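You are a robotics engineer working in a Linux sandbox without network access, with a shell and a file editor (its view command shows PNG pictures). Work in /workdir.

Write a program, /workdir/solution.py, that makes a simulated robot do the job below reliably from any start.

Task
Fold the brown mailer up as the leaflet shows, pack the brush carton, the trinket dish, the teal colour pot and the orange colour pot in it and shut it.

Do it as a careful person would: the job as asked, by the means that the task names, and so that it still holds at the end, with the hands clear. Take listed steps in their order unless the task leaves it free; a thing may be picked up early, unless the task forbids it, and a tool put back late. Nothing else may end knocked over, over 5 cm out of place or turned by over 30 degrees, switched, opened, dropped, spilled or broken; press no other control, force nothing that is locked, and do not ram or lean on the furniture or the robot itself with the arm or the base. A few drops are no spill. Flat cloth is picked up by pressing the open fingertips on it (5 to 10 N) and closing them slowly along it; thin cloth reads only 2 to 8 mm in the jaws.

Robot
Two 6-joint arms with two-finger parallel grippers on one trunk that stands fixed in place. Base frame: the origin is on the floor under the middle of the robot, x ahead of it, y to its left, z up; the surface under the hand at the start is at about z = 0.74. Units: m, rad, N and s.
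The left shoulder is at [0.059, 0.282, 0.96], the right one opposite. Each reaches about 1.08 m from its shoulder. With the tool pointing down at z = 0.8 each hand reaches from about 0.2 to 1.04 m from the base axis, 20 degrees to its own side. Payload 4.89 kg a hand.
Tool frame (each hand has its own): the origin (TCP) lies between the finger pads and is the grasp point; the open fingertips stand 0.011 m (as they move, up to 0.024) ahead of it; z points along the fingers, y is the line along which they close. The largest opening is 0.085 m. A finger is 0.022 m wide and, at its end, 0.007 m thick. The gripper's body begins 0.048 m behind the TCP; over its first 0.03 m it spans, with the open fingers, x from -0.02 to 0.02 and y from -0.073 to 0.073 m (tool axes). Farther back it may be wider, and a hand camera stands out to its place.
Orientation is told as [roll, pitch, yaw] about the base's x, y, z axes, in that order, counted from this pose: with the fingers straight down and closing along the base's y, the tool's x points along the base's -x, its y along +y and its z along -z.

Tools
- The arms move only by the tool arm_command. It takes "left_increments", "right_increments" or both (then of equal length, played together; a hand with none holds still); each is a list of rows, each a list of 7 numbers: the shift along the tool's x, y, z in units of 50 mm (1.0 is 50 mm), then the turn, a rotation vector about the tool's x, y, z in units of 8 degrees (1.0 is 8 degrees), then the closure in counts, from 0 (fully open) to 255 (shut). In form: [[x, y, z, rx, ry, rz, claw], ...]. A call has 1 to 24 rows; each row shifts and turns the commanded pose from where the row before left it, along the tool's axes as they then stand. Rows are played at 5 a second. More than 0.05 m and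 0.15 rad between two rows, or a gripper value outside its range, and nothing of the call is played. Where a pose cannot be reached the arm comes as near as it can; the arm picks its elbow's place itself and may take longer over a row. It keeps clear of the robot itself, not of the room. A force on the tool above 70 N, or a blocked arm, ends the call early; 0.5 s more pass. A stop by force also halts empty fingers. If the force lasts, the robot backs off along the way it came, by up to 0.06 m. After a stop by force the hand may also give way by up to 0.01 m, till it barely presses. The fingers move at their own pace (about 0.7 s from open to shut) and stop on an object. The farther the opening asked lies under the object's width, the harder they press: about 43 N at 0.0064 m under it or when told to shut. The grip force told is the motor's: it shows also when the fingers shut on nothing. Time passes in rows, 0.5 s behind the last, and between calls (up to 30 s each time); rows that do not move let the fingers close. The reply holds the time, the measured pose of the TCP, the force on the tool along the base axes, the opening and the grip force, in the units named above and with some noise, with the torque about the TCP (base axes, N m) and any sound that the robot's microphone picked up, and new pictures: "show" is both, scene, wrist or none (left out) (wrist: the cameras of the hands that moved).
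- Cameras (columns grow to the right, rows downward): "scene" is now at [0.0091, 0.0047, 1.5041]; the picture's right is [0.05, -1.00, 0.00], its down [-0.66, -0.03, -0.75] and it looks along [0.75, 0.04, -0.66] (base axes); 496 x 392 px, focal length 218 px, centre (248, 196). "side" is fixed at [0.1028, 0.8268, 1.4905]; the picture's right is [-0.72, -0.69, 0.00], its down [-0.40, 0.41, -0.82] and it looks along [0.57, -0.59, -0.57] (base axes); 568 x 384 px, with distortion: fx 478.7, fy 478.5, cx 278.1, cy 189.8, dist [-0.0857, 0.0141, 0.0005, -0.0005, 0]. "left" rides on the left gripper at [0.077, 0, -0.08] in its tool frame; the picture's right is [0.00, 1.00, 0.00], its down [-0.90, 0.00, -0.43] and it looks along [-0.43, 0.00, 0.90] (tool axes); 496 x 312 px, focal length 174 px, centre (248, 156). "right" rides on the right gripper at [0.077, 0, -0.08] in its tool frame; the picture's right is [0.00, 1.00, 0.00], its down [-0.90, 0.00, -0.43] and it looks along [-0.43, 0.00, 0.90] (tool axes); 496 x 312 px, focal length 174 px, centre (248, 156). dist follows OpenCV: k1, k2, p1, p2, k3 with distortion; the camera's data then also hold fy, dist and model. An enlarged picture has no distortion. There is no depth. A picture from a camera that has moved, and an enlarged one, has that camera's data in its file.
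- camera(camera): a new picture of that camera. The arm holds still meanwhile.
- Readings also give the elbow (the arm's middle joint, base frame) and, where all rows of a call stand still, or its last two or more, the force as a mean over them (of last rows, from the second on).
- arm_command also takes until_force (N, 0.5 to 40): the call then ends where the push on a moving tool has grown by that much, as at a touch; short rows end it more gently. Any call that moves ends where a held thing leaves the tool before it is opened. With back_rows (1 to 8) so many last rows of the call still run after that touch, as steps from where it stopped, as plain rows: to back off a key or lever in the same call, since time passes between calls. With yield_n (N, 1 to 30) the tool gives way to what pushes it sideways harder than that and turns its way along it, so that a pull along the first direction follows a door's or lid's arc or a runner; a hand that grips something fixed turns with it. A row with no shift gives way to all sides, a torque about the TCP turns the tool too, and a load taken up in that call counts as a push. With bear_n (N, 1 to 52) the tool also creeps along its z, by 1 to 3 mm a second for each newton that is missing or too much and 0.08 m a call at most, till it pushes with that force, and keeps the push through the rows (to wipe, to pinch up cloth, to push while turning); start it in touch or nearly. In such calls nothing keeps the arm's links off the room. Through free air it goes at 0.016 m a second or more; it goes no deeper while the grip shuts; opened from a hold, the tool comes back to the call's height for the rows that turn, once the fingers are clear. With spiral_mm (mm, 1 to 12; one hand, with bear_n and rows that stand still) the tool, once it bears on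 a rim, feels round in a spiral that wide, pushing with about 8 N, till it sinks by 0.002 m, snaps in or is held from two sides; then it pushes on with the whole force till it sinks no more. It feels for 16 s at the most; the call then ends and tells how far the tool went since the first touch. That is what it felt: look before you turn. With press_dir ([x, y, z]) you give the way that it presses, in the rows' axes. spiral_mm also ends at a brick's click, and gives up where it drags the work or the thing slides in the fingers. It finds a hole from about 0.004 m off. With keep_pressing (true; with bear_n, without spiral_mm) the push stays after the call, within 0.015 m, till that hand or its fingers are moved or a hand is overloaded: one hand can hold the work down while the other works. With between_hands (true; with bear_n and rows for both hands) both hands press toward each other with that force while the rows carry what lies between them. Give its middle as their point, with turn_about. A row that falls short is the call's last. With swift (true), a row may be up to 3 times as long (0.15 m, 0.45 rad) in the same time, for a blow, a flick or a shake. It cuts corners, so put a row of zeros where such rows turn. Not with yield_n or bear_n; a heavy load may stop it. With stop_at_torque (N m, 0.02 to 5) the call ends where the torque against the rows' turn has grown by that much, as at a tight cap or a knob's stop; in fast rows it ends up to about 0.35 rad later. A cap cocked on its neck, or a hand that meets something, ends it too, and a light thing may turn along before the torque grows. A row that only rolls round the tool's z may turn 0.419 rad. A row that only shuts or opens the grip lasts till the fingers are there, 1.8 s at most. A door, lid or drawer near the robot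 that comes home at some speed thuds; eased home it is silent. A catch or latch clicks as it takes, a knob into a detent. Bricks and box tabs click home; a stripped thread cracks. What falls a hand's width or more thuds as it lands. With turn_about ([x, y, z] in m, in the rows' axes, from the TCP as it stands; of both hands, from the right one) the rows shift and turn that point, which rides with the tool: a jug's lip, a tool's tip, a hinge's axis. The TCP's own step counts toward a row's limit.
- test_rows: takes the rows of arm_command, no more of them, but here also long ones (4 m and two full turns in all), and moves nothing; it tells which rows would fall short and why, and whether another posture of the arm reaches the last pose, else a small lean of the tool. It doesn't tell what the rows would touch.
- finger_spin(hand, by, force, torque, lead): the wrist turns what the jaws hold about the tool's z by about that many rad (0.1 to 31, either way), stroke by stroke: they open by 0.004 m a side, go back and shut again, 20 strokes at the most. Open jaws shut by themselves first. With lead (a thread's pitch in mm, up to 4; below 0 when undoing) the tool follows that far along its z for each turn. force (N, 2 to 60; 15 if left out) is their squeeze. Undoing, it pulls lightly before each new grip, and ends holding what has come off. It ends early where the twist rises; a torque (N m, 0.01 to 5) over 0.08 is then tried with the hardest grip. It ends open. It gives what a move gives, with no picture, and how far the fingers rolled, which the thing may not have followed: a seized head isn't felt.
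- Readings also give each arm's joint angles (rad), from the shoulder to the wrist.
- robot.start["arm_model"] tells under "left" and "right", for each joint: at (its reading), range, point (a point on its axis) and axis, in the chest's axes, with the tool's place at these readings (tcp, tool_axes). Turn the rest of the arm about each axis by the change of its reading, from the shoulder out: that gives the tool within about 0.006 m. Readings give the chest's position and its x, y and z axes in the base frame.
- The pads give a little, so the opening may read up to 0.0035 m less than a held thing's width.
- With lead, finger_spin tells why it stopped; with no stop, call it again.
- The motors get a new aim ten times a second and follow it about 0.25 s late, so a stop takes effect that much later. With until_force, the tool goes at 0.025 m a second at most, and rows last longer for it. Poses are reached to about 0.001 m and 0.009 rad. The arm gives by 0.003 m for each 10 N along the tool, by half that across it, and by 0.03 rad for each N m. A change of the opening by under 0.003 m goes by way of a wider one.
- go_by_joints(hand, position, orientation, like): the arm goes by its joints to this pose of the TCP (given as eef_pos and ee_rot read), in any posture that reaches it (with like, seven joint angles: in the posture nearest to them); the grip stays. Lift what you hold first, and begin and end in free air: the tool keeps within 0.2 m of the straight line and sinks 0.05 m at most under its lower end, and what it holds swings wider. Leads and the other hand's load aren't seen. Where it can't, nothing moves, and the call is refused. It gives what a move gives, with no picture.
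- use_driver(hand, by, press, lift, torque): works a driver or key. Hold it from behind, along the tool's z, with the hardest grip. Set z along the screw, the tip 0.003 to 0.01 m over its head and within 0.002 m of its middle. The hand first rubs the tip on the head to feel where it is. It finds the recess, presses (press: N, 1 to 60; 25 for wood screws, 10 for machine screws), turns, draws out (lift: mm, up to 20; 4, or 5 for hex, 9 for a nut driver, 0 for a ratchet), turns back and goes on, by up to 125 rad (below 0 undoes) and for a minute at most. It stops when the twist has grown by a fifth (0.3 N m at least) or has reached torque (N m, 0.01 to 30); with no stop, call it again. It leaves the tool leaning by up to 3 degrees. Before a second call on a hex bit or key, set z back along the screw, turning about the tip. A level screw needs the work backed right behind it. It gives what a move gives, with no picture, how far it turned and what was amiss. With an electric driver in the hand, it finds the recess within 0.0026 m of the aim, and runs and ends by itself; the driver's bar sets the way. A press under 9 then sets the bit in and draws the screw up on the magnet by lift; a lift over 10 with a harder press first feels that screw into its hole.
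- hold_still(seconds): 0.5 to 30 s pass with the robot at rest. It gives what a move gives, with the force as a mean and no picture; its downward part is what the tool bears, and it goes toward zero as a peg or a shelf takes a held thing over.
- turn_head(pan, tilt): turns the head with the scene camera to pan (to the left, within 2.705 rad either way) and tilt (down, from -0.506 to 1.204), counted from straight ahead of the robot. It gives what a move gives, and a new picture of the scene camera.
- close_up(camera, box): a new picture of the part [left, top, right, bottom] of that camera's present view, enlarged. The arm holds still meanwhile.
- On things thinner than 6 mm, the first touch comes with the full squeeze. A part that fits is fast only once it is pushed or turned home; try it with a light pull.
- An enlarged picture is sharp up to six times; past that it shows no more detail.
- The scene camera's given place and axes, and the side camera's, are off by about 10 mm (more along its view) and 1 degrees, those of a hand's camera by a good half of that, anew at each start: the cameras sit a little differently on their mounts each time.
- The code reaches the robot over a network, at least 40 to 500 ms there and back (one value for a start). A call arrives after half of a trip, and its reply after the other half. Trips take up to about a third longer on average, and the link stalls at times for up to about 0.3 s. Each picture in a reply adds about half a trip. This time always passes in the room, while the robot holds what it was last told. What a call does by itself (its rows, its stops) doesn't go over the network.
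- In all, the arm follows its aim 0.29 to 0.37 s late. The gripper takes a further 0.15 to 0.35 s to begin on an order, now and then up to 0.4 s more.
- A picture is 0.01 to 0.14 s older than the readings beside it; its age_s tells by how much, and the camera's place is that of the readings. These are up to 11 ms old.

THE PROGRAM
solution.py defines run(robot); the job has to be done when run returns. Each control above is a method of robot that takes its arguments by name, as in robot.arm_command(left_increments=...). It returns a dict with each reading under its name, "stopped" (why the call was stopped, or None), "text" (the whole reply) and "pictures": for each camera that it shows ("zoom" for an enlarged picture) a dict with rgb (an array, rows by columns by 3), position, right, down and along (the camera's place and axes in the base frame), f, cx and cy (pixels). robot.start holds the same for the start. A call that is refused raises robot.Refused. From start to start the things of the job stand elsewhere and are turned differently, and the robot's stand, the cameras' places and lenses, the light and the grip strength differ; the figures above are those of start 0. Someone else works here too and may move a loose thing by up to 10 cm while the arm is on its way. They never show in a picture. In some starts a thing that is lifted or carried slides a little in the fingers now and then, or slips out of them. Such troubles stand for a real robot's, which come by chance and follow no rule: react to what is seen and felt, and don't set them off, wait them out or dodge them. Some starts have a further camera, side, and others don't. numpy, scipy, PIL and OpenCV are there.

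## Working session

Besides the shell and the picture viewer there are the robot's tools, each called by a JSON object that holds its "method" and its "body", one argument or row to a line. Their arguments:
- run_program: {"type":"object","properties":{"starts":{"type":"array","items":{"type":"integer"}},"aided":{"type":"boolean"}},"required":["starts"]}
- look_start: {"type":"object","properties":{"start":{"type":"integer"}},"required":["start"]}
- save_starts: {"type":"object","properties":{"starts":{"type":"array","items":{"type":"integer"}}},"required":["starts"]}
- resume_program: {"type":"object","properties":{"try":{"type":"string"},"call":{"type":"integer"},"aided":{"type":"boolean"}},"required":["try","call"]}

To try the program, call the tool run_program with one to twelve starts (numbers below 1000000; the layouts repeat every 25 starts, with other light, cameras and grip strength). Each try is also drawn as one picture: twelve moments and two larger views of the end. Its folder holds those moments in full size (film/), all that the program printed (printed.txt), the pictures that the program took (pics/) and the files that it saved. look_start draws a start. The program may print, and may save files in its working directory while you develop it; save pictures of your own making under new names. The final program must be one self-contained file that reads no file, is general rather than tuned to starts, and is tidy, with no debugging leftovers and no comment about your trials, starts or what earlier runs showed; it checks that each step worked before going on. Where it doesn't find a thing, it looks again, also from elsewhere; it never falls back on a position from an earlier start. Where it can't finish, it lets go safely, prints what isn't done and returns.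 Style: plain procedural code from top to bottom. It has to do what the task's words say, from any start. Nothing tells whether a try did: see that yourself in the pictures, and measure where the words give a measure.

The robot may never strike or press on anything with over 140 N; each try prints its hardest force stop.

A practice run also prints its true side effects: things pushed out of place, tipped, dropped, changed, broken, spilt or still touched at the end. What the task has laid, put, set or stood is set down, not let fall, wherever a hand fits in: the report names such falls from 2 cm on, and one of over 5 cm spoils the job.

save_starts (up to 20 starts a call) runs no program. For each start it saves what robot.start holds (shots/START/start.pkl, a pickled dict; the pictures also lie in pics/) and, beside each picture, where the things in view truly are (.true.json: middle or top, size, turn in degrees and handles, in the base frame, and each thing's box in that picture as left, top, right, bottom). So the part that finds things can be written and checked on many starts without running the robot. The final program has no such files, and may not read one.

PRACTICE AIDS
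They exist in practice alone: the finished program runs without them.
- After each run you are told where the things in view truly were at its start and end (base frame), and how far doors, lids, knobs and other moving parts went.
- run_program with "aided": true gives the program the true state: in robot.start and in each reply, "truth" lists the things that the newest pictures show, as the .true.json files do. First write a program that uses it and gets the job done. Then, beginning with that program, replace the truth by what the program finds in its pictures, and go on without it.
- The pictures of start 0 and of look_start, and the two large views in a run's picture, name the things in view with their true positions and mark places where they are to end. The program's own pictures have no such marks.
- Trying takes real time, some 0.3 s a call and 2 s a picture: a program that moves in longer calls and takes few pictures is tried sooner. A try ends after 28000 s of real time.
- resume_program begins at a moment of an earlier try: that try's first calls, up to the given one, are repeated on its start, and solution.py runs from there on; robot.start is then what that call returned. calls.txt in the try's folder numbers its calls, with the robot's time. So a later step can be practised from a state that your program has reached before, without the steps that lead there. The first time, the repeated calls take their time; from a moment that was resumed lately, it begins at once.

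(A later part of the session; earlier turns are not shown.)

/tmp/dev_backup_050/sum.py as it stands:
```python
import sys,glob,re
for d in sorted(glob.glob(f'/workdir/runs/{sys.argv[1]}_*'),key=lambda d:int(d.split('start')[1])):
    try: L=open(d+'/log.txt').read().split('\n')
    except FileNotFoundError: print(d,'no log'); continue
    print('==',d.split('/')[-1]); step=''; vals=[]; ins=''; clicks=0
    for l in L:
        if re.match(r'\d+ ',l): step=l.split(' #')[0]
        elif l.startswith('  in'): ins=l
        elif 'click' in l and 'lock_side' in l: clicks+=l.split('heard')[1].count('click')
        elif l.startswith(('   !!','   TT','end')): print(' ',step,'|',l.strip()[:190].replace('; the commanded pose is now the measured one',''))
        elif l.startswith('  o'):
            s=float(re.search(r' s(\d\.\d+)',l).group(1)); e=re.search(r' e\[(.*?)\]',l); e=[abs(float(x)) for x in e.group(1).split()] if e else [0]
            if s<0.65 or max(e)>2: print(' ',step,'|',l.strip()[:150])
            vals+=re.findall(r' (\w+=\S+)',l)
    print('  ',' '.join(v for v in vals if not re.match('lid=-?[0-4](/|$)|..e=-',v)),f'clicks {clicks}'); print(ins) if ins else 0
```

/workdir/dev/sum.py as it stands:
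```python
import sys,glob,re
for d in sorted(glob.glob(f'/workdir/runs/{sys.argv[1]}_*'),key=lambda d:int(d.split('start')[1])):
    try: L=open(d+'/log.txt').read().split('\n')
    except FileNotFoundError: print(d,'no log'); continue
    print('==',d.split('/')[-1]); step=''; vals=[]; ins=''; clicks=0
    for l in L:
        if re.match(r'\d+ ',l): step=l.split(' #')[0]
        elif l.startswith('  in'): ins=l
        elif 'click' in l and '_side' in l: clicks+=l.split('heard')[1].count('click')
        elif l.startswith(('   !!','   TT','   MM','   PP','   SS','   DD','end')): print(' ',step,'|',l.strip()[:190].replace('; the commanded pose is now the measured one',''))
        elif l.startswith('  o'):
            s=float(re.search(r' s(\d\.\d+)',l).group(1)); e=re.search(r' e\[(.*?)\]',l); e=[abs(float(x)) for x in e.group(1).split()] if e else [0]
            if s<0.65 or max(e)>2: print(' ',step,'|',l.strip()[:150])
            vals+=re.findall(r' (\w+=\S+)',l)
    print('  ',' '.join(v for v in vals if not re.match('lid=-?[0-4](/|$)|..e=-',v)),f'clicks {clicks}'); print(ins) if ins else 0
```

{"method": "run_program", "body": {
  "starts": [11,14,15,18,19,0,1,5],
  "aided": true
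}}

```text
start 11: the program ran to its end; ended at 996 s after 591 calls; force stops 0; side effects: none; picture: runs/067_start11/film.png
truly, at the start (base frame, m): brown mailer middle [0.8, 0.021, 0.741], turned 144.0 degrees; brush carton middle [0.977, 0.278, 0.749], turned -171.0 degrees; brown mailer inside top [0.797, 0.018, 0.742], turned 144.0 degrees; trinket dish middle [0.871, 0.229, 0.75], turned -143.0 degrees; colour pot middle [0.865, -0.387, 0.75], turned 134.0 degrees; colour pot middle [0.893, -0.287, 0.75], turned -119.0 degrees; brown mailer tuck flap middle [0.656, -0.176, 0.741], turned to -0.0 degrees (shut 90.0, open 0.0); brown mailer right lid wing middle [0.619, -0.053, 0.741], turned to 0.0 degrees (shut 90.0, open 0.0); brown mailer lid middle [0.703, -0.112, 0.741], turned to -0.0 degrees (shut 90.0, open 0.0); letter a block middle [0.73, 0.605, 0.76], turned -94.0 degrees; brown mailer left lid wing middle [0.785, -0.174, 0.741], turned to 0.0 degrees (shut 90.0, open 0.0); letter h block middle [0.73, 0.555, 0.76], turned -87.0 degrees; letter e block middle [0.73, 0.505, 0.76], turned -93.0 degrees; brown mailer right back ear middle [0.661, 0.022, 0.741], turned to 0.0 degrees (shut 90.0, open 0.0)
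truly, at the end (base frame, m): brown mailer middle [0.708, -0.028, 0.741], turned -89.0 degrees; brush carton middle [0.742, -0.008, 0.751], turned 91.0 degrees; brown mailer inside top [0.712, -0.028, 0.742], turned -89.0 degrees; trinket dish middle [0.696, -0.011, 0.752], turned -144.0 degrees; colour pot middle [0.728, -0.078, 0.752], turned 135.0 degrees; colour pot middle [0.687, -0.078, 0.752], turned -116.0 degrees; letter d block middle [0.73, 0.455, 0.76], turned 94.0 degrees; letter e block middle [0.73, 0.505, 0.76], turned -93.0 degrees; pouring collar middle [0.74, -0.5, 0.746], turned -90.0 degrees; letter h block middle [0.73, 0.555, 0.76], turned -87.0 degrees; plaster cup model middle [0.735, -0.595, 0.766], turned -90.0 degrees; letter a block middle [0.79, 0.455, 0.76], turned -85.0 degrees; letter m block middle [0.79, 0.505, 0.76], turned -92.0 degrees; type tray middle [0.76, 0.555, 0.745], turned -90.0 degrees; letter k block middle [0.79, 0.555, 0.76], turned -86.0 degrees; mould key middle [0.835, -0.473, 0.748], turned -90.0 degrees
truly, parts that move: brown mailer tuck flap turns from 90 (shut) to 0 (open) degrees: -0 at the start, -0 to 103.8 on the way, 86.3 at the end; brown mailer right lid wing turns from 90 (shut) to 0 (open) degrees: 0 at the start, -0.4 to 163 on the way, 94 at the end; brown mailer lid turns from 90 (shut) to 0 (open) degrees: -0 at the start, -8.7 to 92.4 on the way, 92.4 at the end; brown mailer left lid wing turns from 90 (shut) to 0 (open) degrees: 0 at the start, 0 to 166.6 on the way, 96.2 at the end; brown mailer right back ear turns from 90 (shut) to 0 (open) degrees: 0 at the start, -47.1 to 162.3 on the way, 89.5 at the end; brown mailer back wall turns from 90 (shut) to 0 (open) degrees: -0 at the start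, -0 to 157.1 on the way, 87.1 at the end; brown mailer right outer wall turns from 90 (shut) to 0 (open) degrees: -0 at the start, -0 to 91.5 on the way, 89.5 at the end; brown mailer right wall top turns from 90 (shut) to 0 (open) degrees: -0 at the start, -0 to 100.4 on the way, 87.5 at the end
The mailer is folded, packed and shut.

start 14: the program ran to its end; ended at 957 s after 623 calls; force stops 0; side effects: none; picture: runs/067_start14/film.png
truly, at the start (base frame, m): brown mailer middle [0.78, 0.056, 0.741], turned -125.0 degrees; brush carton middle [0.736, 0.318, 0.749], turned -109.0 degrees; brown mailer inside top [0.783, 0.054, 0.742], turned -125.0 degrees; trinket dish middle [0.903, 0.287, 0.75], turned 160.0 degrees; colour pot middle [0.731, -0.207, 0.75], turned -135.0 degrees; colour pot middle [0.925, -0.235, 0.75], turned 27.0 degrees; brown mailer right inner wall middle [0.677, -0.087, 0.741], turned to 0.0 degrees (shut 90.0, open 0.0); letter d block middle [0.68, 0.555, 0.76], turned 94.0 degrees; brown mailer right wall top middle [0.694, -0.064, 0.741], turned to 0.0 degrees (shut 90.0, open 0.0); brown mailer left front ear middle [0.779, 0.195, 0.741], turned to -0.0 degrees (shut 90.0, open 0.0); brown mailer right outer wall middle [0.711, -0.04, 0.741], turned to 0.0 degrees (shut 90.0, open 0.0); brown mailer front wall middle [0.712, 0.104, 0.741], turned to 0.0 degrees (shut 90.0, open 0.0); brown mailer right front ear middle [0.648, 0.011, 0.741], turned to -0.0 degrees (shut 90.0, open 0.0); letter a block middle [0.74, 0.555, 0.76], turned -85.0 degrees; pouring collar middle [0.69, -0.4, 0.746], turned -90.0 degrees; letter e block middle [0.68, 0.605, 0.76], turned -93.0 degrees
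truly, at the end (base frame, m): brown mailer middle [0.662, 0.033, 0.741], turned -89.0 degrees; brush carton middle [0.695, 0.056, 0.751], turned 92.0 degrees; brown mailer inside top [0.666, 0.033, 0.742], turned -89.0 degrees; trinket dish middle [0.651, 0.051, 0.752], turned 160.0 degrees; colour pot middle [0.684, -0.017, 0.752], turned -135.0 degrees; colour pot middle [0.641, -0.018, 0.752], turned 28.0 degrees; plaster cup model middle [0.685, -0.495, 0.766], turned -90.0 degrees; pouring collar middle [0.69, -0.4, 0.746], turned -90.0 degrees; letter d block middle [0.68, 0.555, 0.76], turned 94.0 degrees; letter e block middle [0.68, 0.605, 0.76], turned -93.0 degrees; foot ring middle [0.69, -0.58, 0.745], turned -90.0 degrees; letter a block middle [0.74, 0.555, 0.76], turned -85.0 degrees; letter h block middle [0.68, 0.655, 0.76], turned -87.0 degrees; letter m block middle [0.74, 0.605, 0.76], turned -92.0 degrees; mould key middle [0.785, -0.373, 0.748], turned -90.0 degrees; type tray middle [0.71, 0.655, 0.745], turned -90.0 degrees
truly, parts that move: brown mailer right inner wall turns from 90 (shut) to 0 (open) degrees: 0 at the start, 0 to 93.6 on the way, 91.8 at the end; brown mailer right wall top turns from 90 (shut) to 0 (open) degrees: 0 at the start, 0 to 102.1 on the way, 87.5 at the end; brown mailer left front ear turns from 90 (shut) to 0 (open) degrees: -0 at the start, -48.6 to 166.6 on the way, 89.5 at the end; brown mailer right outer wall turns from 90 (shut) to 0 (open) degrees: 0 at the start, -0.1 to 90.8 on the way, 89.5 at the end; brown mailer front wall turns from 90 (shut) to 0 (open) degrees: 0 at the start, 0 to 157.6 on the way, 89 at the end; brown mailer right front ear turns from 90 (shut) to 0 (open) degrees: -0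 at the start, -48.6 to 166.4 on the way, 89.5 at the end; brown mailer back wall turns from 90 (shut) to 0 (open) degrees: -0 at the start, -0 to 156 on the way, 91.4 at the end; brown mailer right back ear turns from 90 (shut) to 0 (open) degrees: 0 at the start, -43.5 to 164.2 on the way, 89.5 at the end
fold_back_wall: the front and back walls do not stand upright
shut_lid: the tuck flap has not gone in
The mailer is folded, packed and shut.

start 15: the program ran to its end; ended at 1091 s after 559 calls; force stops 0; side effects: none; picture: runs/067_start15/film.png
truly, at the start (base frame, m): brown mailer middle [0.729, -0.059, 0.741], turned -64.0 degrees; brush carton middle [0.679, 0.327, 0.749], turned 105.0 degrees; brown mailer inside top [0.732, -0.057, 0.742], turned -64.0 degrees; trinket dish middle [0.867, 0.157, 0.75], turned -127.0 degrees; colour pot middle [0.88, -0.356, 0.75], turned 83.0 degrees; colour pot middle [0.701, -0.344, 0.75], turned 170.0 degrees; brown mailer left inner wall middle [0.651, 0.099, 0.741], turned to 0.0 degrees (shut 90.0, open 0.0); brown mailer left wall top middle [0.663, 0.073, 0.741], turned to 0.0 degrees (shut 90.0, open 0.0); brown mailer left outer wall middle [0.677, 0.047, 0.741], turned to 0.0 degrees (shut 90.0, open 0.0); letter d block middle [0.68, 0.455, 0.76], turned 94.0 degrees; brown mailer left back ear middle [0.752, 0.078, 0.741], turned to 0.0 degrees (shut 90.0, open 0.0); brown mailer left front ear middle [0.606, 0.006, 0.741], turned to -0.0 degrees (shut 90.0, open 0.0); brown mailer right front ear middle [0.706, -0.196, 0.741], turned to -0.0 degrees (shut 90.0, open 0.0); letter a block middle [0.74, 0.455, 0.76], turned -85.0 degrees; pouring collar middle [0.69, -0.5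, 0.746], turned -90.0 degrees; letter e block middle [0.68, 0.505, 0.76], turned -93.0 degrees
truly, at the end (base frame, m): brown mailer middle [0.663, -0.042, 0.741], turned -89.0 degrees; brush carton middle [0.693, -0.025, 0.751], turned 91.0 degrees; brown mailer inside top [0.667, -0.042, 0.742], turned -89.0 degrees; trinket dish middle [0.65, -0.025, 0.752], turned -127.0 degrees; colour pot middle [0.682, -0.094, 0.752], turned 82.0 degrees; colour pot middle [0.643, -0.093, 0.752], turned 173.0 degrees; letter d block middle [0.68, 0.455, 0.76], turned 94.0 degrees; letter e block middle [0.68, 0.505, 0.76], turned -93.0 degrees; pouring collar middle [0.69, -0.5, 0.746], turned -90.0 degrees; letter h block middle [0.68, 0.555, 0.76], turned -87.0 degrees; letter a block middle [0.74, 0.455, 0.76], turned -85.0 degrees; plaster cup model middle [0.685, -0.595, 0.766], turned -90.0 degrees; letter m block middle [0.74, 0.505, 0.76], turned -92.0 degrees; letter a block middle [0.68, 0.605, 0.76], turned -94.0 degrees; type tray middle [0.71, 0.555, 0.745], turned -90.0 degrees; letter k block middle [0.74, 0.555, 0.76], turned -86.0 degrees
truly, parts that move: brown mailer left inner wall turns from 90 (shut) to 0 (open) degrees: 0 at the start, 0 to 105 on the way, 90.5 at the end; brown mailer left wall top turns from 90 (shut) to 0 (open) degrees: 0 at the start, 0 to 94.9 on the way, 88.7 at the end; brown mailer left outer wall turns from 90 (shut) to 0 (open) degrees: 0 at the start, -0.2 to 93.2 on the way, 89.5 at the end; brown mailer left back ear turns from 90 (shut) to 0 (open) degrees: 0 at the start, -41.7 to 163.1 on the way, 89.5 at the end; brown mailer left front ear turns from 90 (shut) to 0 (open) degrees: -0 at the start, -47.6 to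 165.4 on the way, 89.5 at the end; brown mailer right front ear turns from 90 (shut) to 0 (open) degrees: -0 at the start, -47.6 to 166.6 on the way, 89.5 at the end; brown mailer back wall turns from 90 (shut) to 0 (open) degrees: -0 at the start, -0 to 155.7 on the way, 86.6 at the end; brown mailer front wall turns from 90 (shut) to 0 (open) degrees: -0 at the start, -0 to 157.5 on the way, 85.7 at the end
The mailer is folded, packed and shut.

start 18: the program ran to its end; ended at 989 s after 565 calls; force stops 0; side effects: none; picture: runs/067_start18/film.png
truly, at the start (base frame, m): brown mailer middle [0.725, 0.008, 0.741], turned -125.0 degrees; brush carton middle [0.687, 0.32, 0.749], turned 108.0 degrees; brown mailer inside top [0.728, 0.006, 0.742], turned -125.0 degrees; trinket dish middle [0.895, 0.328, 0.75], turned -39.0 degrees; colour pot middle [1.026, -0.113, 0.75], turned -74.0 degrees; colour pot middle [0.838, -0.339, 0.75], turned 119.0 degrees; brown mailer right inner wall middle [0.625, -0.137, 0.741], turned to 0.0 degrees (shut 90.0, open 0.0); brown mailer right back ear middle [0.728, -0.131, 0.741], turned to 0.0 degrees (shut 90.0, open 0.0); brown mailer right wall top middle [0.641, -0.114, 0.741], turned to -0.0 degrees (shut 90.0, open 0.0); brown mailer right outer wall middle [0.658, -0.089, 0.741], turned to -0.0 degrees (shut 90.0, open 0.0); brown mailer right lid wing middle [0.804, -0.171, 0.741], turned to 0.0 degrees (shut 90.0, open 0.0); brown mailer right front ear middle [0.594, -0.039, 0.741], turned to -0.0 degrees (shut 90.0, open 0.0); brown mailer back wall middle [0.793, -0.039, 0.741], turned to -0.0 degrees (shut 90.0, open 0.0); brown mailer lid middle [0.861, -0.086, 0.741],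 turned to -0.0 degrees (shut 90.0, open 0.0); mould key middle [0.785, -0.423, 0.748], turned -90.0 degrees; pouring collar middle [0.69, -0.45, 0.746], turned -90.0 degrees
truly, at the end (base frame, m): brown mailer middle [0.667, -0.002, 0.741], turned -89.0 degrees; brush carton middle [0.7, 0.017, 0.751], turned 91.0 degrees; brown mailer inside top [0.671, -0.002, 0.742], turned -89.0 degrees; trinket dish middle [0.654, 0.016, 0.752], turned -36.0 degrees; colour pot middle [0.689, -0.05, 0.752], turned -73.0 degrees; colour pot middle [0.649, -0.052, 0.752], turned 119.0 degrees; letter d block middle [0.68, 0.505, 0.76], turned 94.0 degrees; pouring collar middle [0.69, -0.45, 0.746], turned -90.0 degrees; plaster cup model middle [0.685, -0.545, 0.766], turned -90.0 degrees; letter e block middle [0.68, 0.555, 0.76], turned -93.0 degrees; letter h block middle [0.68, 0.605, 0.76], turned -87.0 degrees; letter a block middle [0.74, 0.505, 0.76], turned -85.0 degrees; letter m block middle [0.74, 0.555, 0.76], turned -92.0 degrees; type tray middle [0.71, 0.605, 0.745], turned -90.0 degrees; letter a block middle [0.68, 0.655, 0.76], turned -94.0 degrees; foot ring middle [0.69, -0.63, 0.745], turned -90.0 degrees
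truly, parts that move: brown mailer right inner wall turns from 90 (shut) to 0 (open) degrees: 0 at the start, 0 to 98.1 on the way, 90.8 at the end; brown mailer right back ear turns from 90 (shut) to 0 (open) degrees: 0 at the start, -39.9 to 166.8 on the way, 89.5 at the end; brown mailer right wall top turns from 90 (shut) to 0 (open) degrees: -0 at the start, -0 to 101.8 on the way, 88.5 at the end; brown mailer right outer wall turns from 90 (shut) to 0 (open) degrees: -0 at the start, -0.1 to 90.8 on the way, 89.5 at the end; brown mailer right lid wing turns from 90 (shut) to 0 (open) degrees: 0 at the start, -0.1 to 169.2 on the way, 97.4 at the end; brown mailer right front ear turns from 90 (shut) to 0 (open) degrees: -0 at the start, -46.6 to 162.4 on the way, 89.5 at the end; brown mailer back wall turns from 90 (shut) to 0 (open) degrees: -0 at the start, -0 to 155.3 on the way, 91.4 at the end; brown mailer lid turns from 90 (shut) to 0 (open) degrees: -0 at the start, -9.4 to 88 on the way, 88 at the end
The mailer is folded, packed and shut.

start 19: the program ran to its end; ended at 798 s after 533 calls; force stops 0; side effects: none; picture: runs/067_start19/film.png
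truly, at the start (base frame, m): brown mailer middle [0.732, -0.045, 0.741], turned -90.0 degrees; brush carton middle [0.922, 0.244, 0.749], turned -87.0 degrees; brown mailer inside top [0.736, -0.045, 0.742], turned -90.0 degrees; trinket dish middle [0.779, 0.26, 0.75], turned 127.0 degrees; colour pot middle [0.883, -0.267, 0.75], turned 8.0 degrees; colour pot middle [0.692, -0.326, 0.75], turned -62.0 degrees; brown mailer left front ear middle [0.65, 0.068, 0.741], turned to -0.0 degrees (shut 90.0, open 0.0); brown mailer left inner wall middle [0.731, 0.131, 0.741], turned to 0.0 degrees (shut 90.0, open 0.0); brown mailer right front ear middle [0.651, -0.158, 0.741], turned to -0.0 degrees (shut 90.0, open 0.0); brown mailer left wall top middle [0.731, 0.102, 0.741], turned to 0.0 degrees (shut 90.0, open 0.0); brown mailer left outer wall middle [0.732, 0.073, 0.741], turned to -0.0 degrees (shut 90.0, open 0.0); brown mailer right inner wall middle [0.733, -0.221, 0.741], turned to 0.0 degrees (shut 90.0, open 0.0); brown mailer right wall top middle [0.733, -0.192, 0.741], turned to 0.0 degrees (shut 90.0, open 0.0); brown mailer right outer wall middle [0.733, -0.163, 0.741], turned to -0.0 degrees (shut 90.0, open 0.0); pouring collar middle [0.69, -0.45, 0.746], turned -90.0 degrees; brown mailer front wall middle [0.649, -0.045, 0.741], turned to 0.0 degrees (shut 90.0, open 0.0)
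truly, at the end (base frame, m): brown mailer middle [0.665, -0.001, 0.741], turned -88.0 degrees; brush carton middle [0.697, 0.022, 0.751], turned -88.0 degrees; brown mailer inside top [0.669, -0.001, 0.742], turned -88.0 degrees; trinket dish middle [0.651, 0.018, 0.752], turned 129.0 degrees; colour pot middle [0.686, -0.048, 0.752], turned 16.0 degrees; colour pot middle [0.645, -0.049, 0.752], turned -60.0 degrees; letter d block middle [0.68, 0.505, 0.76], turned 94.0 degrees; pouring collar middle [0.69, -0.45, 0.746], turned -90.0 degrees; plaster cup model middle [0.685, -0.545, 0.766], turned -90.0 degrees; letter e block middle [0.68, 0.555, 0.76], turned -93.0 degrees; letter a block middle [0.74, 0.505, 0.76], turned -85.0 degrees; letter m block middle [0.74, 0.555, 0.76], turned -92.0 degrees; type tray middle [0.71, 0.605, 0.745], turned -90.0 degrees; letter a block middle [0.68, 0.655, 0.76], turned -94.0 degrees; foot ring middle [0.69, -0.63, 0.745], turned -90.0 degrees; letter k block middle [0.74, 0.605, 0.76], turned -86.0 degrees
truly, parts that move: brown mailer left front ear turns from 90 (shut) to 0 (open) degrees: -0 at the start, -46.5 to 165.6 on the way, 89.5 at the end; brown mailer left inner wall turns from 90 (shut) to 0 (open) degrees: 0 at the start, 0 to 92.5 on the way, 91.6 at the end; brown mailer right front ear turns from 90 (shut) to 0 (open) degrees: -0 at the start, -46.5 to 172 on the way, 89.5 at the end; brown mailer left wall top turns from 90 (shut) to 0 (open) degrees: 0 at the start, 0 to 101.5 on the way, 87.6 at the end; brown mailer left outer wall turns from 90 (shut) to 0 (open) degrees: -0 at the start, -0.2 to 91.6 on the way, 89.5 at the end; brown mailer right inner wall turns from 90 (shut) to 0 (open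) degrees: 0 at the start, 0 to 92.6 on the way, 91.6 at the end; brown mailer right wall top turns from 90 (shut) to 0 (open) degrees: 0 at the start, 0 to 101.2 on the way, 87.6 at the end; brown mailer right outer wall turns from 90 (shut) to 0 (open) degrees: -0 at the start, -0.1 to 90.8 on the way, 89.5 at the end
The mailer is folded, packed and shut.

start 0: the program ran to its end; ended at 873 s after 570 calls; force stops 0; side effects: none; picture: runs/067_start0/film.png
truly, at the start (base frame, m): brown mailer middle [0.752, 0.048, 0.741], turned -94.0 degrees; brush carton middle [0.725, 0.344, 0.749], turned -128.0 degrees; brown mailer inside top [0.756, 0.048, 0.742], turned -94.0 degrees; trinket dish middle [0.946, 0.316, 0.75], turned -110.0 degrees; colour pot middle [0.817, -0.344, 0.75], turned -179.0 degrees; colour pot middle [0.821, -0.221, 0.75], turned -159.0 degrees; brown mailer left inner wall middle [0.764, 0.224, 0.741], turned to 0.0 degrees (shut 90.0, open 0.0); brown mailer left wall top middle [0.762, 0.195, 0.741], turned to 0.0 degrees (shut 90.0, open 0.0); brown mailer left front ear middle [0.679, 0.167, 0.741], turned to -0.0 degrees (shut 90.0, open 0.0); brown mailer left outer wall middle [0.76, 0.166, 0.741], turned to -0.0 degrees (shut 90.0, open 0.0); brass thumb nut middle [0.83, 0.415, 0.746], turned -90.0 degrees; brown mailer left back ear middle [0.841, 0.155, 0.741], turned to 0.0 degrees (shut 90.0, open 0.0); letter d block middle [0.68, 0.505, 0.76], turned 94.0 degrees; letter a block middle [0.74, 0.505, 0.76], turned -85.0 degrees; brown mailer right inner wall middle [0.739, -0.128, 0.741], turned to 0.0 degrees (shut 90.0, open 0.0); brown mailer right wall top middle [0.741, -0.099, 0.741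], turned to 0.0 degrees (shut 90.0, open 0.0)
truly, at the end (base frame, m): brown mailer middle [0.66, 0.002, 0.741], turned -88.0 degrees; brush carton middle [0.694, 0.02, 0.751], turned 92.0 degrees; brown mailer inside top [0.664, 0.002, 0.742], turned -88.0 degrees; trinket dish middle [0.646, 0.018, 0.752], turned -107.0 degrees; colour pot middle [0.682, -0.046, 0.752], turned -177.0 degrees; colour pot middle [0.641, -0.048, 0.752], turned -156.0 degrees; letter d block middle [0.68, 0.505, 0.76], turned 94.0 degrees; pouring collar middle [0.69, -0.45, 0.746], turned -90.0 degrees; plaster cup model middle [0.685, -0.545, 0.766], turned -90.0 degrees; letter e block middle [0.68, 0.555, 0.76], turned -93.0 degrees; letter h block middle [0.68, 0.605, 0.76], turned -87.0 degrees; letter a block middle [0.74, 0.505, 0.76], turned -85.0 degrees; letter m block middle [0.74, 0.555, 0.76], turned -92.0 degrees; type tray middle [0.71, 0.605, 0.745], turned -90.0 degrees; letter a block middle [0.68, 0.655, 0.76], turned -94.0 degrees; foot ring middle [0.69, -0.63, 0.745], turned -90.0 degrees
truly, parts that move: brown mailer left inner wall turns from 90 (shut) to 0 (open) degrees: 0 at the start, 0 to 106.8 on the way, 90 at the end; brown mailer left wall top turns from 90 (shut) to 0 (open) degrees: 0 at the start, 0 to 94.4 on the way, 89.2 at the end; brown mailer left front ear turns from 90 (shut) to 0 (open) degrees: -0 at the start, -45 to 168.2 on the way, 89.5 at the end; brown mailer left outer wall turns from 90 (shut) to 0 (open) degrees: -0 at the start, -0.2 to 92 on the way, 89.5 at the end; brown mailer left back ear turns from 90 (shut) to 0 (open) degrees: 0 at the start, -43.4 to 159.3 on the way, 89.5 at the end; brown mailer right inner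 wall turns from 90 (shut) to 0 (open) degrees: 0 at the start, 0 to 100.5 on the way, 90.8 at the end; brown mailer right wall top turns from 90 (shut) to 0 (open) degrees: 0 at the start, 0 to 99.7 on the way, 88.4 at the end; brown mailer front wall turns from 90 (shut) to 0 (open) degrees: 0 at the start, 0 to 156.9 on the way, 86.2 at the end
The mailer is folded, packed and shut.

start 1: the program ran to its end; ended at 1064 s after 570 calls; force stops 0; side effects: none; picture: runs/067_start1/film.png
truly, at the start (base frame, m): brown mailer middle [0.758, -0.063, 0.741], turned -76.0 degrees; brush carton middle [0.841, 0.243, 0.749], turned 179.0 degrees; brown mailer inside top [0.761, -0.062, 0.742], turned -76.0 degrees; trinket dish middle [0.878, 0.331, 0.75], turned 77.0 degrees; colour pot middle [0.698, -0.293, 0.75], turned -100.0 degrees; colour pot middle [0.974, -0.205, 0.75], turned 141.0 degrees; brown mailer right front ear middle [0.706, -0.192, 0.741], turned to -0.0 degrees (shut 90.0, open 0.0); brown mailer front wall middle [0.677, -0.083, 0.741], turned to 0.0 degrees (shut 90.0, open 0.0); brown mailer right outer wall middle [0.786, -0.177, 0.741], turned to -0.0 degrees (shut 90.0, open 0.0); brown mailer right wall top middle [0.793, -0.206, 0.741], turned to 0.0 degrees (shut 90.0, open 0.0); brown mailer right inner wall middle [0.8, -0.234, 0.741], turned to 0.0 degrees (shut 90.0, open 0.0); brown mailer left front ear middle [0.651, 0.027, 0.741], turned to -0.0 degrees (shut 90.0, open 0.0); pouring collar middle [0.69, -0.45, 0.746], turned -90.0 degrees; brown mailer left inner wall middle [0.715, 0.108, 0.741], turned to 0.0 degrees (shut 90.0, open 0.0); mould key middle [0.785, -0.423, 0.748], turned -90.0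 degrees; brown mailer right back ear middle [0.864, -0.153, 0.741], turned to 0.0 degrees (shut 90.0, open 0.0)
truly, at the end (base frame, m): brown mailer middle [0.664, 0.001, 0.741], turned -88.0 degrees; brush carton middle [0.695, 0.021, 0.751], turned 91.0 degrees; brown mailer inside top [0.668, 0.001, 0.742], turned -88.0 degrees; trinket dish middle [0.65, 0.016, 0.752], turned 75.0 degrees; colour pot middle [0.684, -0.05, 0.752], turned -98.0 degrees; colour pot middle [0.643, -0.052, 0.752], turned 141.0 degrees; letter d block middle [0.68, 0.505, 0.76], turned 94.0 degrees; pouring collar middle [0.69, -0.45, 0.746], turned -90.0 degrees; plaster cup model middle [0.685, -0.545, 0.766], turned -90.0 degrees; letter e block middle [0.68, 0.555, 0.76], turned -93.0 degrees; letter a block middle [0.74, 0.505, 0.76], turned -85.0 degrees; letter h block middle [0.68, 0.605, 0.76], turned -87.0 degrees; letter m block middle [0.74, 0.555, 0.76], turned -92.0 degrees; foot ring middle [0.69, -0.63, 0.745], turned -90.0 degrees; type tray middle [0.71, 0.605, 0.745], turned -90.0 degrees; letter a block middle [0.68, 0.655, 0.76], turned -94.0 degrees
truly, parts that move: brown mailer right front ear turns from 90 (shut) to 0 (open) degrees: -0 at the start, -47.9 to 165.8 on the way, 89.5 at the end; brown mailer front wall turns from 90 (shut) to 0 (open) degrees: 0 at the start, 0 to 157.6 on the way, 86 at the end; brown mailer right outer wall turns from 90 (shut) to 0 (open) degrees: -0 at the start, -0.2 to 91.3 on the way, 89.5 at the end; brown mailer right wall top turns from 90 (shut) to 0 (open) degrees: 0 at the start, 0 to 97.7 on the way, 89.4 at the end; brown mailer right inner wall turns from 90 (shut) to 0 (open) degrees: 0 at the start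, 0 to 98.2 on the way, 89.8 at the end; brown mailer left front ear turns from 90 (shut) to 0 (open) degrees: -0 at the start, -47.9 to 165.1 on the way, 89.5 at the end; brown mailer left inner wall turns from 90 (shut) to 0 (open) degrees: 0 at the start, 0 to 96.8 on the way, 92.1 at the end; brown mailer right back ear turns from 90 (shut) to 0 (open) degrees: 0 at the start, -40.9 to 161.8 on the way, 89.5 at the end
raise_front_wall: the front wall does not stand
The mailer is folded, packed and shut.

start 5: the program ran to its end; ended at 825 s after 588 calls; force stops 0; side effects: none; picture: runs/067_start5/film.png
truly, at the start (base frame, m): brown mailer middle [0.848, 0.089, 0.741], turned 115.0 degrees; brush carton middle [0.695, 0.354, 0.749], turned -12.0 degrees; brown mailer inside top [0.844, 0.087, 0.742], turned 115.0 degrees; trinket dish middle [0.662, 0.243, 0.75], turned -170.0 degrees; colour pot middle [0.9, -0.224, 0.75], turned -86.0 degrees; colour pot middle [0.767, -0.315, 0.75], turned 83.0 degrees; brown mailer left lid wing middle [0.74, -0.075, 0.741], turned to 0.0 degrees (shut 90.0, open 0.0); brown mailer tuck flap middle [0.627, -0.015, 0.741], turned to -0.0 degrees (shut 90.0, open 0.0); pouring collar middle [0.69, -0.45, 0.746], turned -90.0 degrees; brown mailer right lid wing middle [0.653, 0.111, 0.741], turned to 0.0 degrees (shut 90.0, open 0.0); mould key middle [0.785, -0.423, 0.748], turned -90.0 degrees; brown mailer lid middle [0.698, 0.019, 0.741], turned to -0.0 degrees (shut 90.0, open 0.0); brown mailer left back ear middle [0.822, -0.048, 0.741], turned to 0.0 degrees (shut 90.0, open 0.0); brown mailer right back ear middle [0.726, 0.157, 0.741], turned to 0.0 degrees (shut 90.0, open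 0.0); mould key middle [0.84, -0.418, 0.748], turned -90.0 degrees; brown mailer right inner wall middle [0.773, 0.248, 0.741], turned to 0.0 degrees (shut 90.0, open 0.0)
truly, at the end (base frame, m): brown mailer middle [0.661, 0.0, 0.741], turned -88.0 degrees; brush carton middle [0.691, 0.023, 0.751], turned -88.0 degrees; brown mailer inside top [0.665, 0.001, 0.742], turned -88.0 degrees; trinket dish middle [0.648, 0.019, 0.752], turned -169.0 degrees; colour pot middle [0.681, -0.048, 0.752], turned -85.0 degrees; colour pot middle [0.642, -0.05, 0.752], turned 84.0 degrees; letter d block middle [0.68, 0.505, 0.76], turned 94.0 degrees; pouring collar middle [0.69, -0.45, 0.746], turned -90.0 degrees; plaster cup model middle [0.685, -0.545, 0.766], turned -90.0 degrees; letter e block middle [0.68, 0.555, 0.76], turned -93.0 degrees; letter h block middle [0.68, 0.605, 0.76], turned -87.0 degrees; letter a block middle [0.74, 0.505, 0.76], turned -85.0 degrees; letter m block middle [0.74, 0.555, 0.76], turned -92.0 degrees; foot ring middle [0.69, -0.63, 0.745], turned -90.0 degrees; type tray middle [0.71, 0.605, 0.745], turned -90.0 degrees; letter a block middle [0.68, 0.655, 0.76], turned -94.0 degrees
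truly, parts that move: brown mailer left lid wing turns from 90 (shut) to 0 (open) degrees: 0 at the start, 0 to 169.4 on the way, 97.3 at the end; brown mailer tuck flap turns from 90 (shut) to 0 (open) degrees: -0 at the start, -0 to 103.3 on the way, 85.6 at the end; brown mailer right lid wing turns from 90 (shut) to 0 (open) degrees: 0 at the start, -0.4 to 168.1 on the way, 96.2 at the end; brown mailer lid turns from 90 (shut) to 0 (open) degrees: -0 at the start, -7.9 to 93.1 on the way, 93.1 at the end; brown mailer left back ear turns from 90 (shut) to 0 (open) degrees: 0 at the start, -43.2 to 163.7 on the way, 89.5 at the end; brown mailer right back ear turns from 90 (shut) to 0 (open) degrees: 0 at the start, -43.2 to 161.8 on the way, 89.5 at the end; brown mailer right inner wall turns from 90 (shut) to 0 (open) degrees: 0 at the start, 0 to 92.4 on the way, 91.4 at the end; brown mailer back wall turns from 90 (shut) to 0 (open) degrees: -0 at the start, -0.2 to 156.1 on the way, 86.8 at the end
The mailer is folded, packed and shut.
```

```bash
cd /workdir; python3 dev/sum.py 067
```

```text
== 067_start0
  2 make_room | PP park orange pot [ 821.1 -221.     0. ]
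  17 shut_lid | !! #548 shut_lid:1497 stopped in row 1 (right hand): the held thing left the tool
  19 step_aside | end 872.6
   fw=83 bw=-0 bw=25/25 bw=94 fw=88 bw=82 fw=81 rbe=83 rfe=90/95 bw=86 fw=79 lbe=87 lfe=90/93 low=0/0 liw=15 low=89/90 bw=87 row=0/0 riw=16 row=90/90 bw=87 lw=93/94 rw=95/94 tf=58 bw=92 lid=72 lid=90 clicks 4
  in tp[-48  21] op[-49 -20] bc[17 35] td[ 17 -13] | bc[19 34 11]y-0 td[ 18 -13  12] cp[-48  20  12] cp[-49 -20  12]
== 067_start1
  4 raise_front_wall | TT the front wall does not stand
  19 step_aside | end 1063.5
   fw=-0 fw=84 bw=0 bw=26/26 bw=94 fw=88 bw=85 fw=81 rbe=92 rfe=90/93 bw=82 fw=81 lbe=93 lfe=90/93 low=0/0 liw=18 low=90/90 bw=86 row=0/0 riw=23 row=89/90 bw=86 lw=94/94 rw=98/95 tf=56 bw=89 lid=76 lid=88 clicks 4
  in tp[-51  21] op[-52 -20] bc[18 33] td[ 16 -14] | bc[20 32 11]y0 td[ 16 -14  12] cp[-50  20  12] cp[-52 -21  12]
== 067_start5
  2 make_room | PP park trinket dish [661.9 242.4   0. ]
  17 shut_lid | !! #566 shut_lid:1497 stopped in row 1 (right hand): the held thing left the tool
  19 step_aside | end 824.6
   fw=82 bw=-0 bw=25/25 bw=95 fw=87 bw=84 fw=80 rbe=92 rfe=90/89 bw=85 fw=80 lbe=93 lfe=90/90 low=0/0 liw=16 low=89/90 bw=87 row=-0/0 riw=18 row=90/90 bw=86 lw=98/98 rw=101/96 tf=56 bw=88 lid=78 lid=89 clicks 4
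  in tp[-49  19] op[-50 -21] bc[20 33] td[ 19 -11] | bc[22 31 11]y0 td[ 19 -12  12] cp[-48  18  12] cp[-49 -21  12]
== 067_start11
  2 make_room | PP park brush carton [976.7 277.3   8.1]
  2 make_room | PP park trinket dish [870.9 227.9   0. ]
  8 fold_side('left',) | !! #304 close_side:1253 stopped in row 10 (left hand): the held thing left the tool
  19 step_aside | end 996.2
   fw=83 bw=0 bw=25/25 bw=94 fw=94 bw=84 fw=83 rbe=92 rfe=90/93 bw=85 fw=85 lbe=91 lfe=90/94 low=0/0 liw=17 low=89/90 bw=86 row=-1/0 riw=16 row=90/90 bw=86 lw=101/96 rw=95/94 tf=55 bw=88 lid=76 lid=88 clicks 4
  in tp[-50  21] op[-50 -20] bc[22 37] td[ 17 -12] | bc[20 34 11]y-0 td[ 18 -12  12] cp[-49  20  12] cp[-49 -21  12]
== 067_start14
  5 fold_back_wall | TT the front and back walls do not stand upright
  11 pack('orange pot',) | SS stray [array([-51., -20.])]
  17 shut_lid | TT the tuck flap has not gone in
  19 step_aside | end 956.9
   fw=82 bw=0 bw=25/25 bw=94 fw=82 bw=94 bw=95 fw=86 bw=85 fw=80 rbe=93 rfe=90/94 bw=84 fw=81 lbe=92 lfe=90/91 low=0/-0 liw=16 low=89/90 bw=86 row=0/0 riw=18 row=90/90 bw=86 lw=94/94 rw=99/96 tf=56 bw=85 lid=48 lid=49 bw=92 lid=72 lid=90 clicks 4
  in tp[-51  23] op[-52 -20] bc[20 35] td[ 18 -12] | bc[21 34 11]y0 td[ 18 -12  12] cp[-50  22  12] cp[-51 -21  12]
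== 067_start15
  2 make_room | PP park trinket dish [867.4 156.4   0. ]
  19 step_aside | end 1091.1
   fw=82 bw=-0 bw=25/25 bw=95 fw=86 bw=83 fw=82 rbe=93 rfe=90/94 bw=86 fw=80 lbe=95 lfe=90/92 low=0/0 liw=15 low=90/90 bw=86 row=0/0 riw=19 row=90/90 bw=86 lw=95/93 rw=94/94 tf=55 bw=88 lid=77 lid=89 clicks 4
  in tp[-52  21] op[-51 -20] bc[16 30] td[ 17 -14] | bc[17 29 11]y-0 td[ 17 -14  12] cp[-51  20  12] cp[-50 -20  12]
== 067_start18
  2 make_room | PP park teal pot [1025.2 -112.9    0. ]
  8 fold_side('left',) | !! #269 close_side:1253 stopped in row 10 (left hand): the held thing left the tool
  17 shut_lid | !! #542 shut_lid:1497 stopped in row 1 (right hand): the held thing left the tool
  17 shut_lid | !! #544 shut_lid:1497 stopped in row 1 (right hand): the held thing left the tool
  19 step_aside | end 989.2
   fw=82 bw=-0 bw=26/26 bw=93 fw=89 bw=84 fw=83 rbe=96 rfe=90/91 bw=84 fw=80 lbe=93 lfe=90/92 low=1/0 liw=11 low=89/90 bw=86 row=-1/0 riw=21 row=90/90 bw=87 lw=99/96 rw=98/98 tf=59 bw=92 lid=74 lid=90 clicks 4
  in tp[-49  22] bc[18 34] td[ 18 -12] op[-50 -19] | bc[19 33 11]y0 td[ 18 -13  12] cp[-48  21  12] cp[-49 -20  12]
== 067_start19
  3 bring_home | MM #52 colour pot now at [ 812. -317.  750.] {'yaw': 14.0, 'tilt': 0, 'foot_top_z': [0.74, 0.761]}
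  8 fold_side('left',) | !! #242 close_side:1253 stopped in row 10 (left hand): the held thing left the tool
  17 shut_lid | !! #511 shut_lid:1497 stopped in row 1 (right hand): the held thing left the tool
  19 step_aside | end 798.4
   fw=83 bw=-0 bw=25/25 bw=94 fw=87 bw=82 fw=81 rbe=89 rfe=90/96 bw=85 fw=80 lbe=92 lfe=90/91 low=0/0 liw=17 low=89/90 bw=88 row=-0/1 riw=20 row=90/90 bw=88 lw=95/95 rw=97/96 tf=57 bw=92 lid=72 lid=90 clicks 4
  in tp[-49  20] op[-49 -21] bc[21 34] td[ 17 -13] | bc[21 32 11]y-1 td[ 18 -13  12] cp[-49  19  12] cp[-48 -22  12]
```

View /workdir/runs/067_start14/film.png

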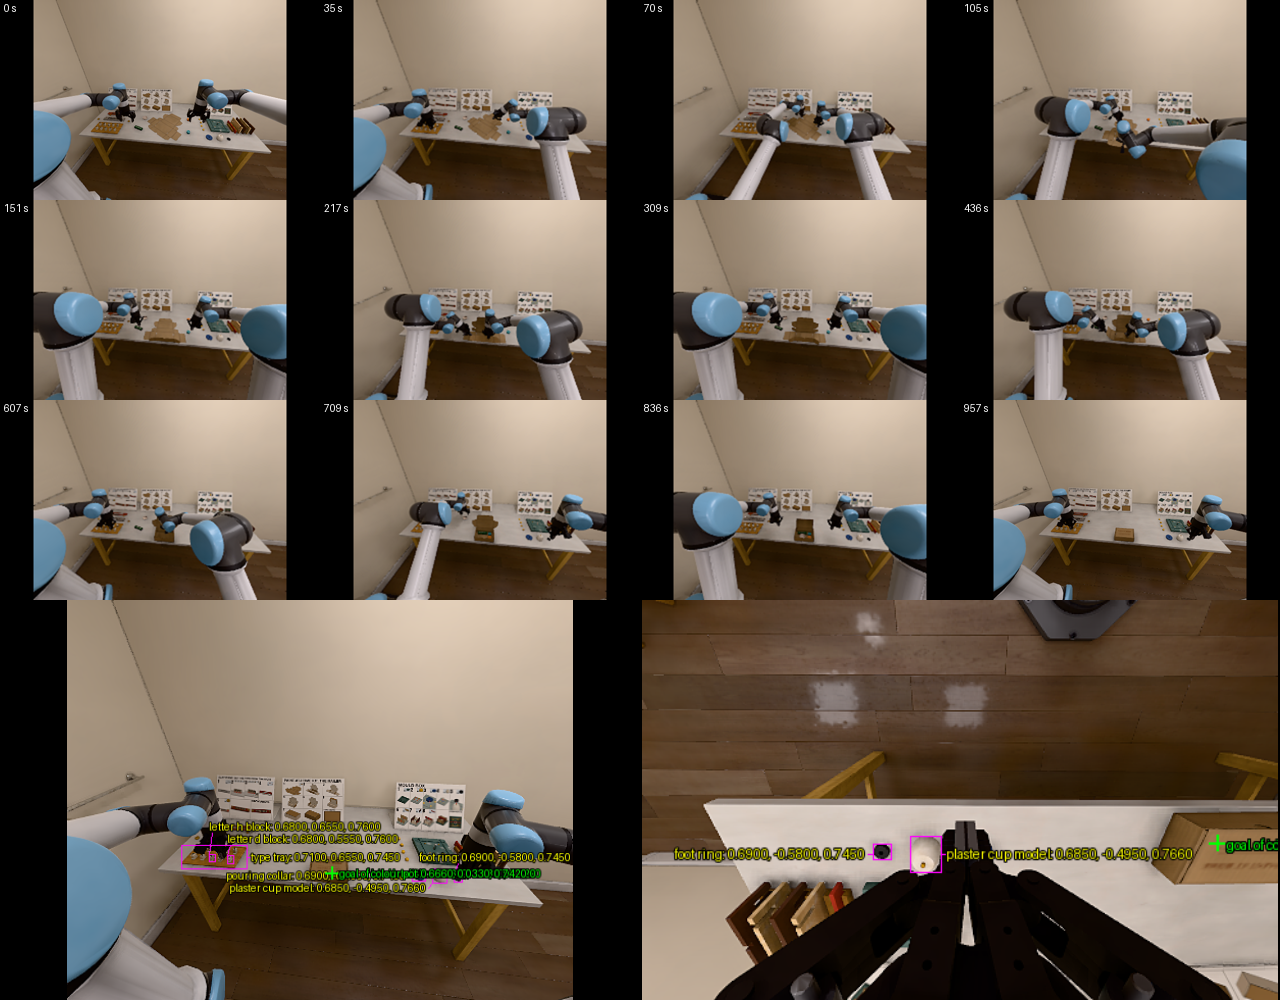

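```bash
cd /workdir; sed -n '/^4 /,/^5 /p' runs/067_start1/log.txt | cut -c1-200; echo; sed -n '/^5 /,/^6 /p' runs/067_start14/log.txt | cut -c1-200; echo; sed -n '/^16 /,$p' runs/067_start14/log.txt | cut -c1-200; cat runs/067_start14/printed.txt
```

```text
4 raise_front_wall #65 t102
  o6 #72 make_room s0.99 [662.9 -14.8   2. ] e[ 0.9  0.2 -0. ]
  o7 #76 approach s0.87 [662.4 -15.    1.9] e[ 0.4 -0.2 -0. ]
  o8 #88 raise_front_ s1.00 [665.5 -15.3   2.1] e[ 0.5 -0.3  0.2] fw=-0 lfe=-0/0 rfe=-0/0
   XX #88 the front wall does not stand [0.2, 0.0] [-0.2  0.4 -0.2] [ 0.  -0.6  0.8]
   TT the front wall does not stand
4 raise_front_wall #91 t154
  o9 #98 make_room s1.00 [665.4 -15.3   2.1] e[ 0.4 -0.3  0.1]
  o10 #102 approach s0.86 [664.9 -15.1   2. ] e[-0.1 -0.1  0. ]
  o11 #114 raise_front_ s0.97 [665.6 -14.8   2.2] e[ 0.3 -0.1 -0. ] fw=84 lfe=-10/-12 rfe=-10/-12
5 fold_back_wall #114 t192

5 fold_back_wall #104 t129
  o11 #111 make_room s0.98 [654.4  41.9  -3.4] e[ 0.4 -0.1 -0.4]
  o12 #115 approach s0.98 [654.1  41.9  -3.5] e[ 0.3  0.3 -0. ]
  o13 #124 get_set s0.96 [659.4  31.1   0.9] e[ 0.7  0.1 -0. ] bw=0
  o14 #128 approach s0.93 [659.1  31.2   0.9] e[0.2 0.3 0. ]
  o15 #135 approach s0.91 [655.5  31.    0.1] e[ 0.5 -0.   0.1] (fw 90)
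  o16 #150 crease_back_ s0.73 [653.1  32.3  -0. ] e[ 1.1  0.3 -0. ] bw=25/25
  o17 #165 fold_back_wa s0.94 [654.5  32.7   0.3] e[0.2 0.4 0. ] bw=94 lid=-2 fw=82 lfe=-6/-21 lbe=-20 rfe=-8/-21 rbe=-20
   XX #165 the front and back walls do not stand upright [0.2, 0.0] [ 0.4 -0.2 -0.7] [ 0.1 -0.7  0.1]
   TT the front and back walls do not stand upright
5 fold_back_wall #168 t240
  o18 #175 make_room s0.95 [654.8  32.5   0.3] e[0.8 0.5 0.3] (lfe -21)
  o19 #179 get_set s0.93 [654.5  32.5   0.3] e[ 0.3  0.1 -0.1] bw=94 (rfe -21) (lfe -21)
  o20 #197 fold_back_wa s0.96 [656.   33.3   0.4] e[ 0.3  0.3 -0. ] bw=95 lid=-1 fw=86 lfe=-15/-25 lbe=-23 rfe=-15/-25 rbe=-23
6 fold_ears('right',) #197 t301

16 fold_tuck_flap #515 t795
  o51 #522 make_room s0.92 [660.9  33.1   0.4] e[0.9 0.1 0.4]
  o52 #526 get_set s0.89 [660.6  33.1   0.3] e[0.3 0.1 0. ] lid=-2
  o53 #530 approach s0.86 [660.7  33.2   0.3] e[0.6 0.1 0.2] (fw 86)
  o54 #545 fold_tuck_fl s0.91 [660.2  33.9   1.1] e[ 0.6 -0.1  0.1] tf=56 lid=-1
17 shut_lid #545 t836
  o55 #549 shut_lid s0.90 [660.   33.9   1.1] e[ 0.4 -0.1  0.1] lid=-1
  o56 #553 approach s0.94 [660.1  34.    1. ] e[ 0.2 -0.1 -0.1]
   trim left [-2.6  0.6  0.8] [-2.6  0.8  0.8]
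   trim right [-0.1 -0.4  0.7] [ 0.  -0.4  1. ]
  o57 #576 shut_lid s0.70 [661.3  33.5   0.9] e[ 0.7 -0.1 -0. ] bw=85 lid=48
   XX #576 the tuck flap has not gone in [0.0, 0.0] [-0.5  0.3 -0.5] [-0.3 -0.4  0.4]
   TT the tuck flap has not gone in
17 shut_lid #579 t890
  o58 #583 shut_lid s0.70 [661.2  33.8   0.9] e[ 0.6  0.2 -0.1] lid=49
  o59 #587 approach s0.70 [661.3  33.9   0.9] e[ 0.4  0.2 -0.3] (tf 59) (lid 40)
   trim left [-0.3  0.7  0. ] [-0.1  0.9  0. ]
   trim right [-0.7 -0.3  0.7] [-0.6 -0.3  0.4]
  o60 #610 shut_lid s0.90 [662.7  33.3   0.7] e[0.7 0.3 0. ] bw=92 lid=72
18 press_lid #610 t935
  o61 #614 approach s0.88 [662.4  33.1   0.7] e[ 0.4  0.1 -0.3] (tf 103) (fw 91)
   trim right [ 0.4 -0.7 -0.4] [ 0.4 -0.7 -0.4]
  o62 #622 press_lid s0.89 [662.7  33.    0.7] e[ 0.7 -0.  -0. ] lid=90
19 step_aside #622 t954
end 956.9
fold_back_wall: the front and back walls do not stand upright
shut_lid: the tuck flap has not gone in
The mailer is folded, packed and shut.
```

```bash
cd /workdir; cat dev/mont.py; ls runs/067_start14/pics | tail -30; sed -n '553,578p' runs/067_start14/calls.txt | cut -c1-220
```

```text
import sys,glob,cv2,numpy as np,os
# usage: mont.py run cols scale pattern...
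run=sorted(glob.glob(f'/workdir/runs/{sys.argv[1]}*'))[-1] if sys.argv[1]!='last' else sorted(glob.glob('/workdir/runs/*'))[-1]
cols=int(sys.argv[2]); sc=float(sys.argv[3]); fs=[]
for p in sys.argv[4:]: fs+=sorted(glob.glob(f'{run}/pics/{p}*.png') or glob.glob(f'{run}/{p}*.png'))
ims=[]
for f in fs:
    im=cv2.imread(f); im=cv2.resize(im,None,fx=sc,fy=sc,interpolation=cv2.INTER_AREA if sc<1 else cv2.INTER_CUBIC)
    cv2.putText(im,os.path.basename(f)[:-4],(3,14),0,0.5,(0,0,255),1); ims.append(im)
H=max(i.shape[0] for i in ims); W=max(i.shape[1] for i in ims)
ims=[cv2.copyMakeBorder(i,0,H-i.shape[0],0,W-i.shape[1],0) for i in ims]
while len(ims)%cols: ims.append(ims[0]*0)
cv2.imwrite('/workdir/view/m.png',np.vstack([np.hstack(ims[i:i+cols]) for i in range(0,len(ims),cols)]))
print(run,len(fs))
636_zoom.json
636_zoom.png
637_left.json
637_left.png
638_right.json
638_right.png
640_zoom.json
640_zoom.png
641_left.json
641_left.png
642_right.json
642_right.png
664_zoom.json
664_zoom.png
665_left.json
665_left.png
666_right.json
666_right.png
668_zoom.json
668_zoom.png
669_left.json
669_left.png
670_right.json
670_right.png
676_zoom.json
676_zoom.png
677_left.json
677_left.png
678_right.json
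678_right.png
553 842.5 s camera
554 844.4 s arm_command
555 845.5 s hold_still
556 848.0 s arm_command
557 849.4 s arm_command
558 850.3 s arm_command
559 854.7 s arm_command
560 855.9 s hold_still
561 858.3 s arm_command
562 861.4 s arm_command
563 863.0 s arm_command
564 864.9 s arm_command
565 866.9 s arm_command
566 868.6 s arm_command
567 870.6 s arm_command
568 872.2 s arm_command
569 873.7 s arm_command
570 876.6 s arm_command
571 879.5 s arm_command
572 880.6 s arm_command
573 883.8 s arm_command
574 883.9 s close_up
575 884.1 s camera
576 884.4 s camera
577 885.8 s hold_still
578 888.2 s arm_command
```

```bash
cd /workdir; ls runs/067_start14/pics | grep png | tail -24 | tr '\n' ' '; python3 dev/mont.py 067_start14 3 1 62[6-9] 63[0-8]
```

```text
601_zoom.png 602_left.png 603_right.png 605_zoom.png 606_left.png 607_right.png 629_zoom.png 630_left.png 631_right.png 636_zoom.png 637_left.png 638_right.png 640_zoom.png 641_left.png 642_right.png 664_zoom.png 665_left.png 666_right.png 668_zoom.png 669_left.png 670_right.png 676_zoom.png 677_left.png 678_right.png /workdir/runs/067_start14 6
```

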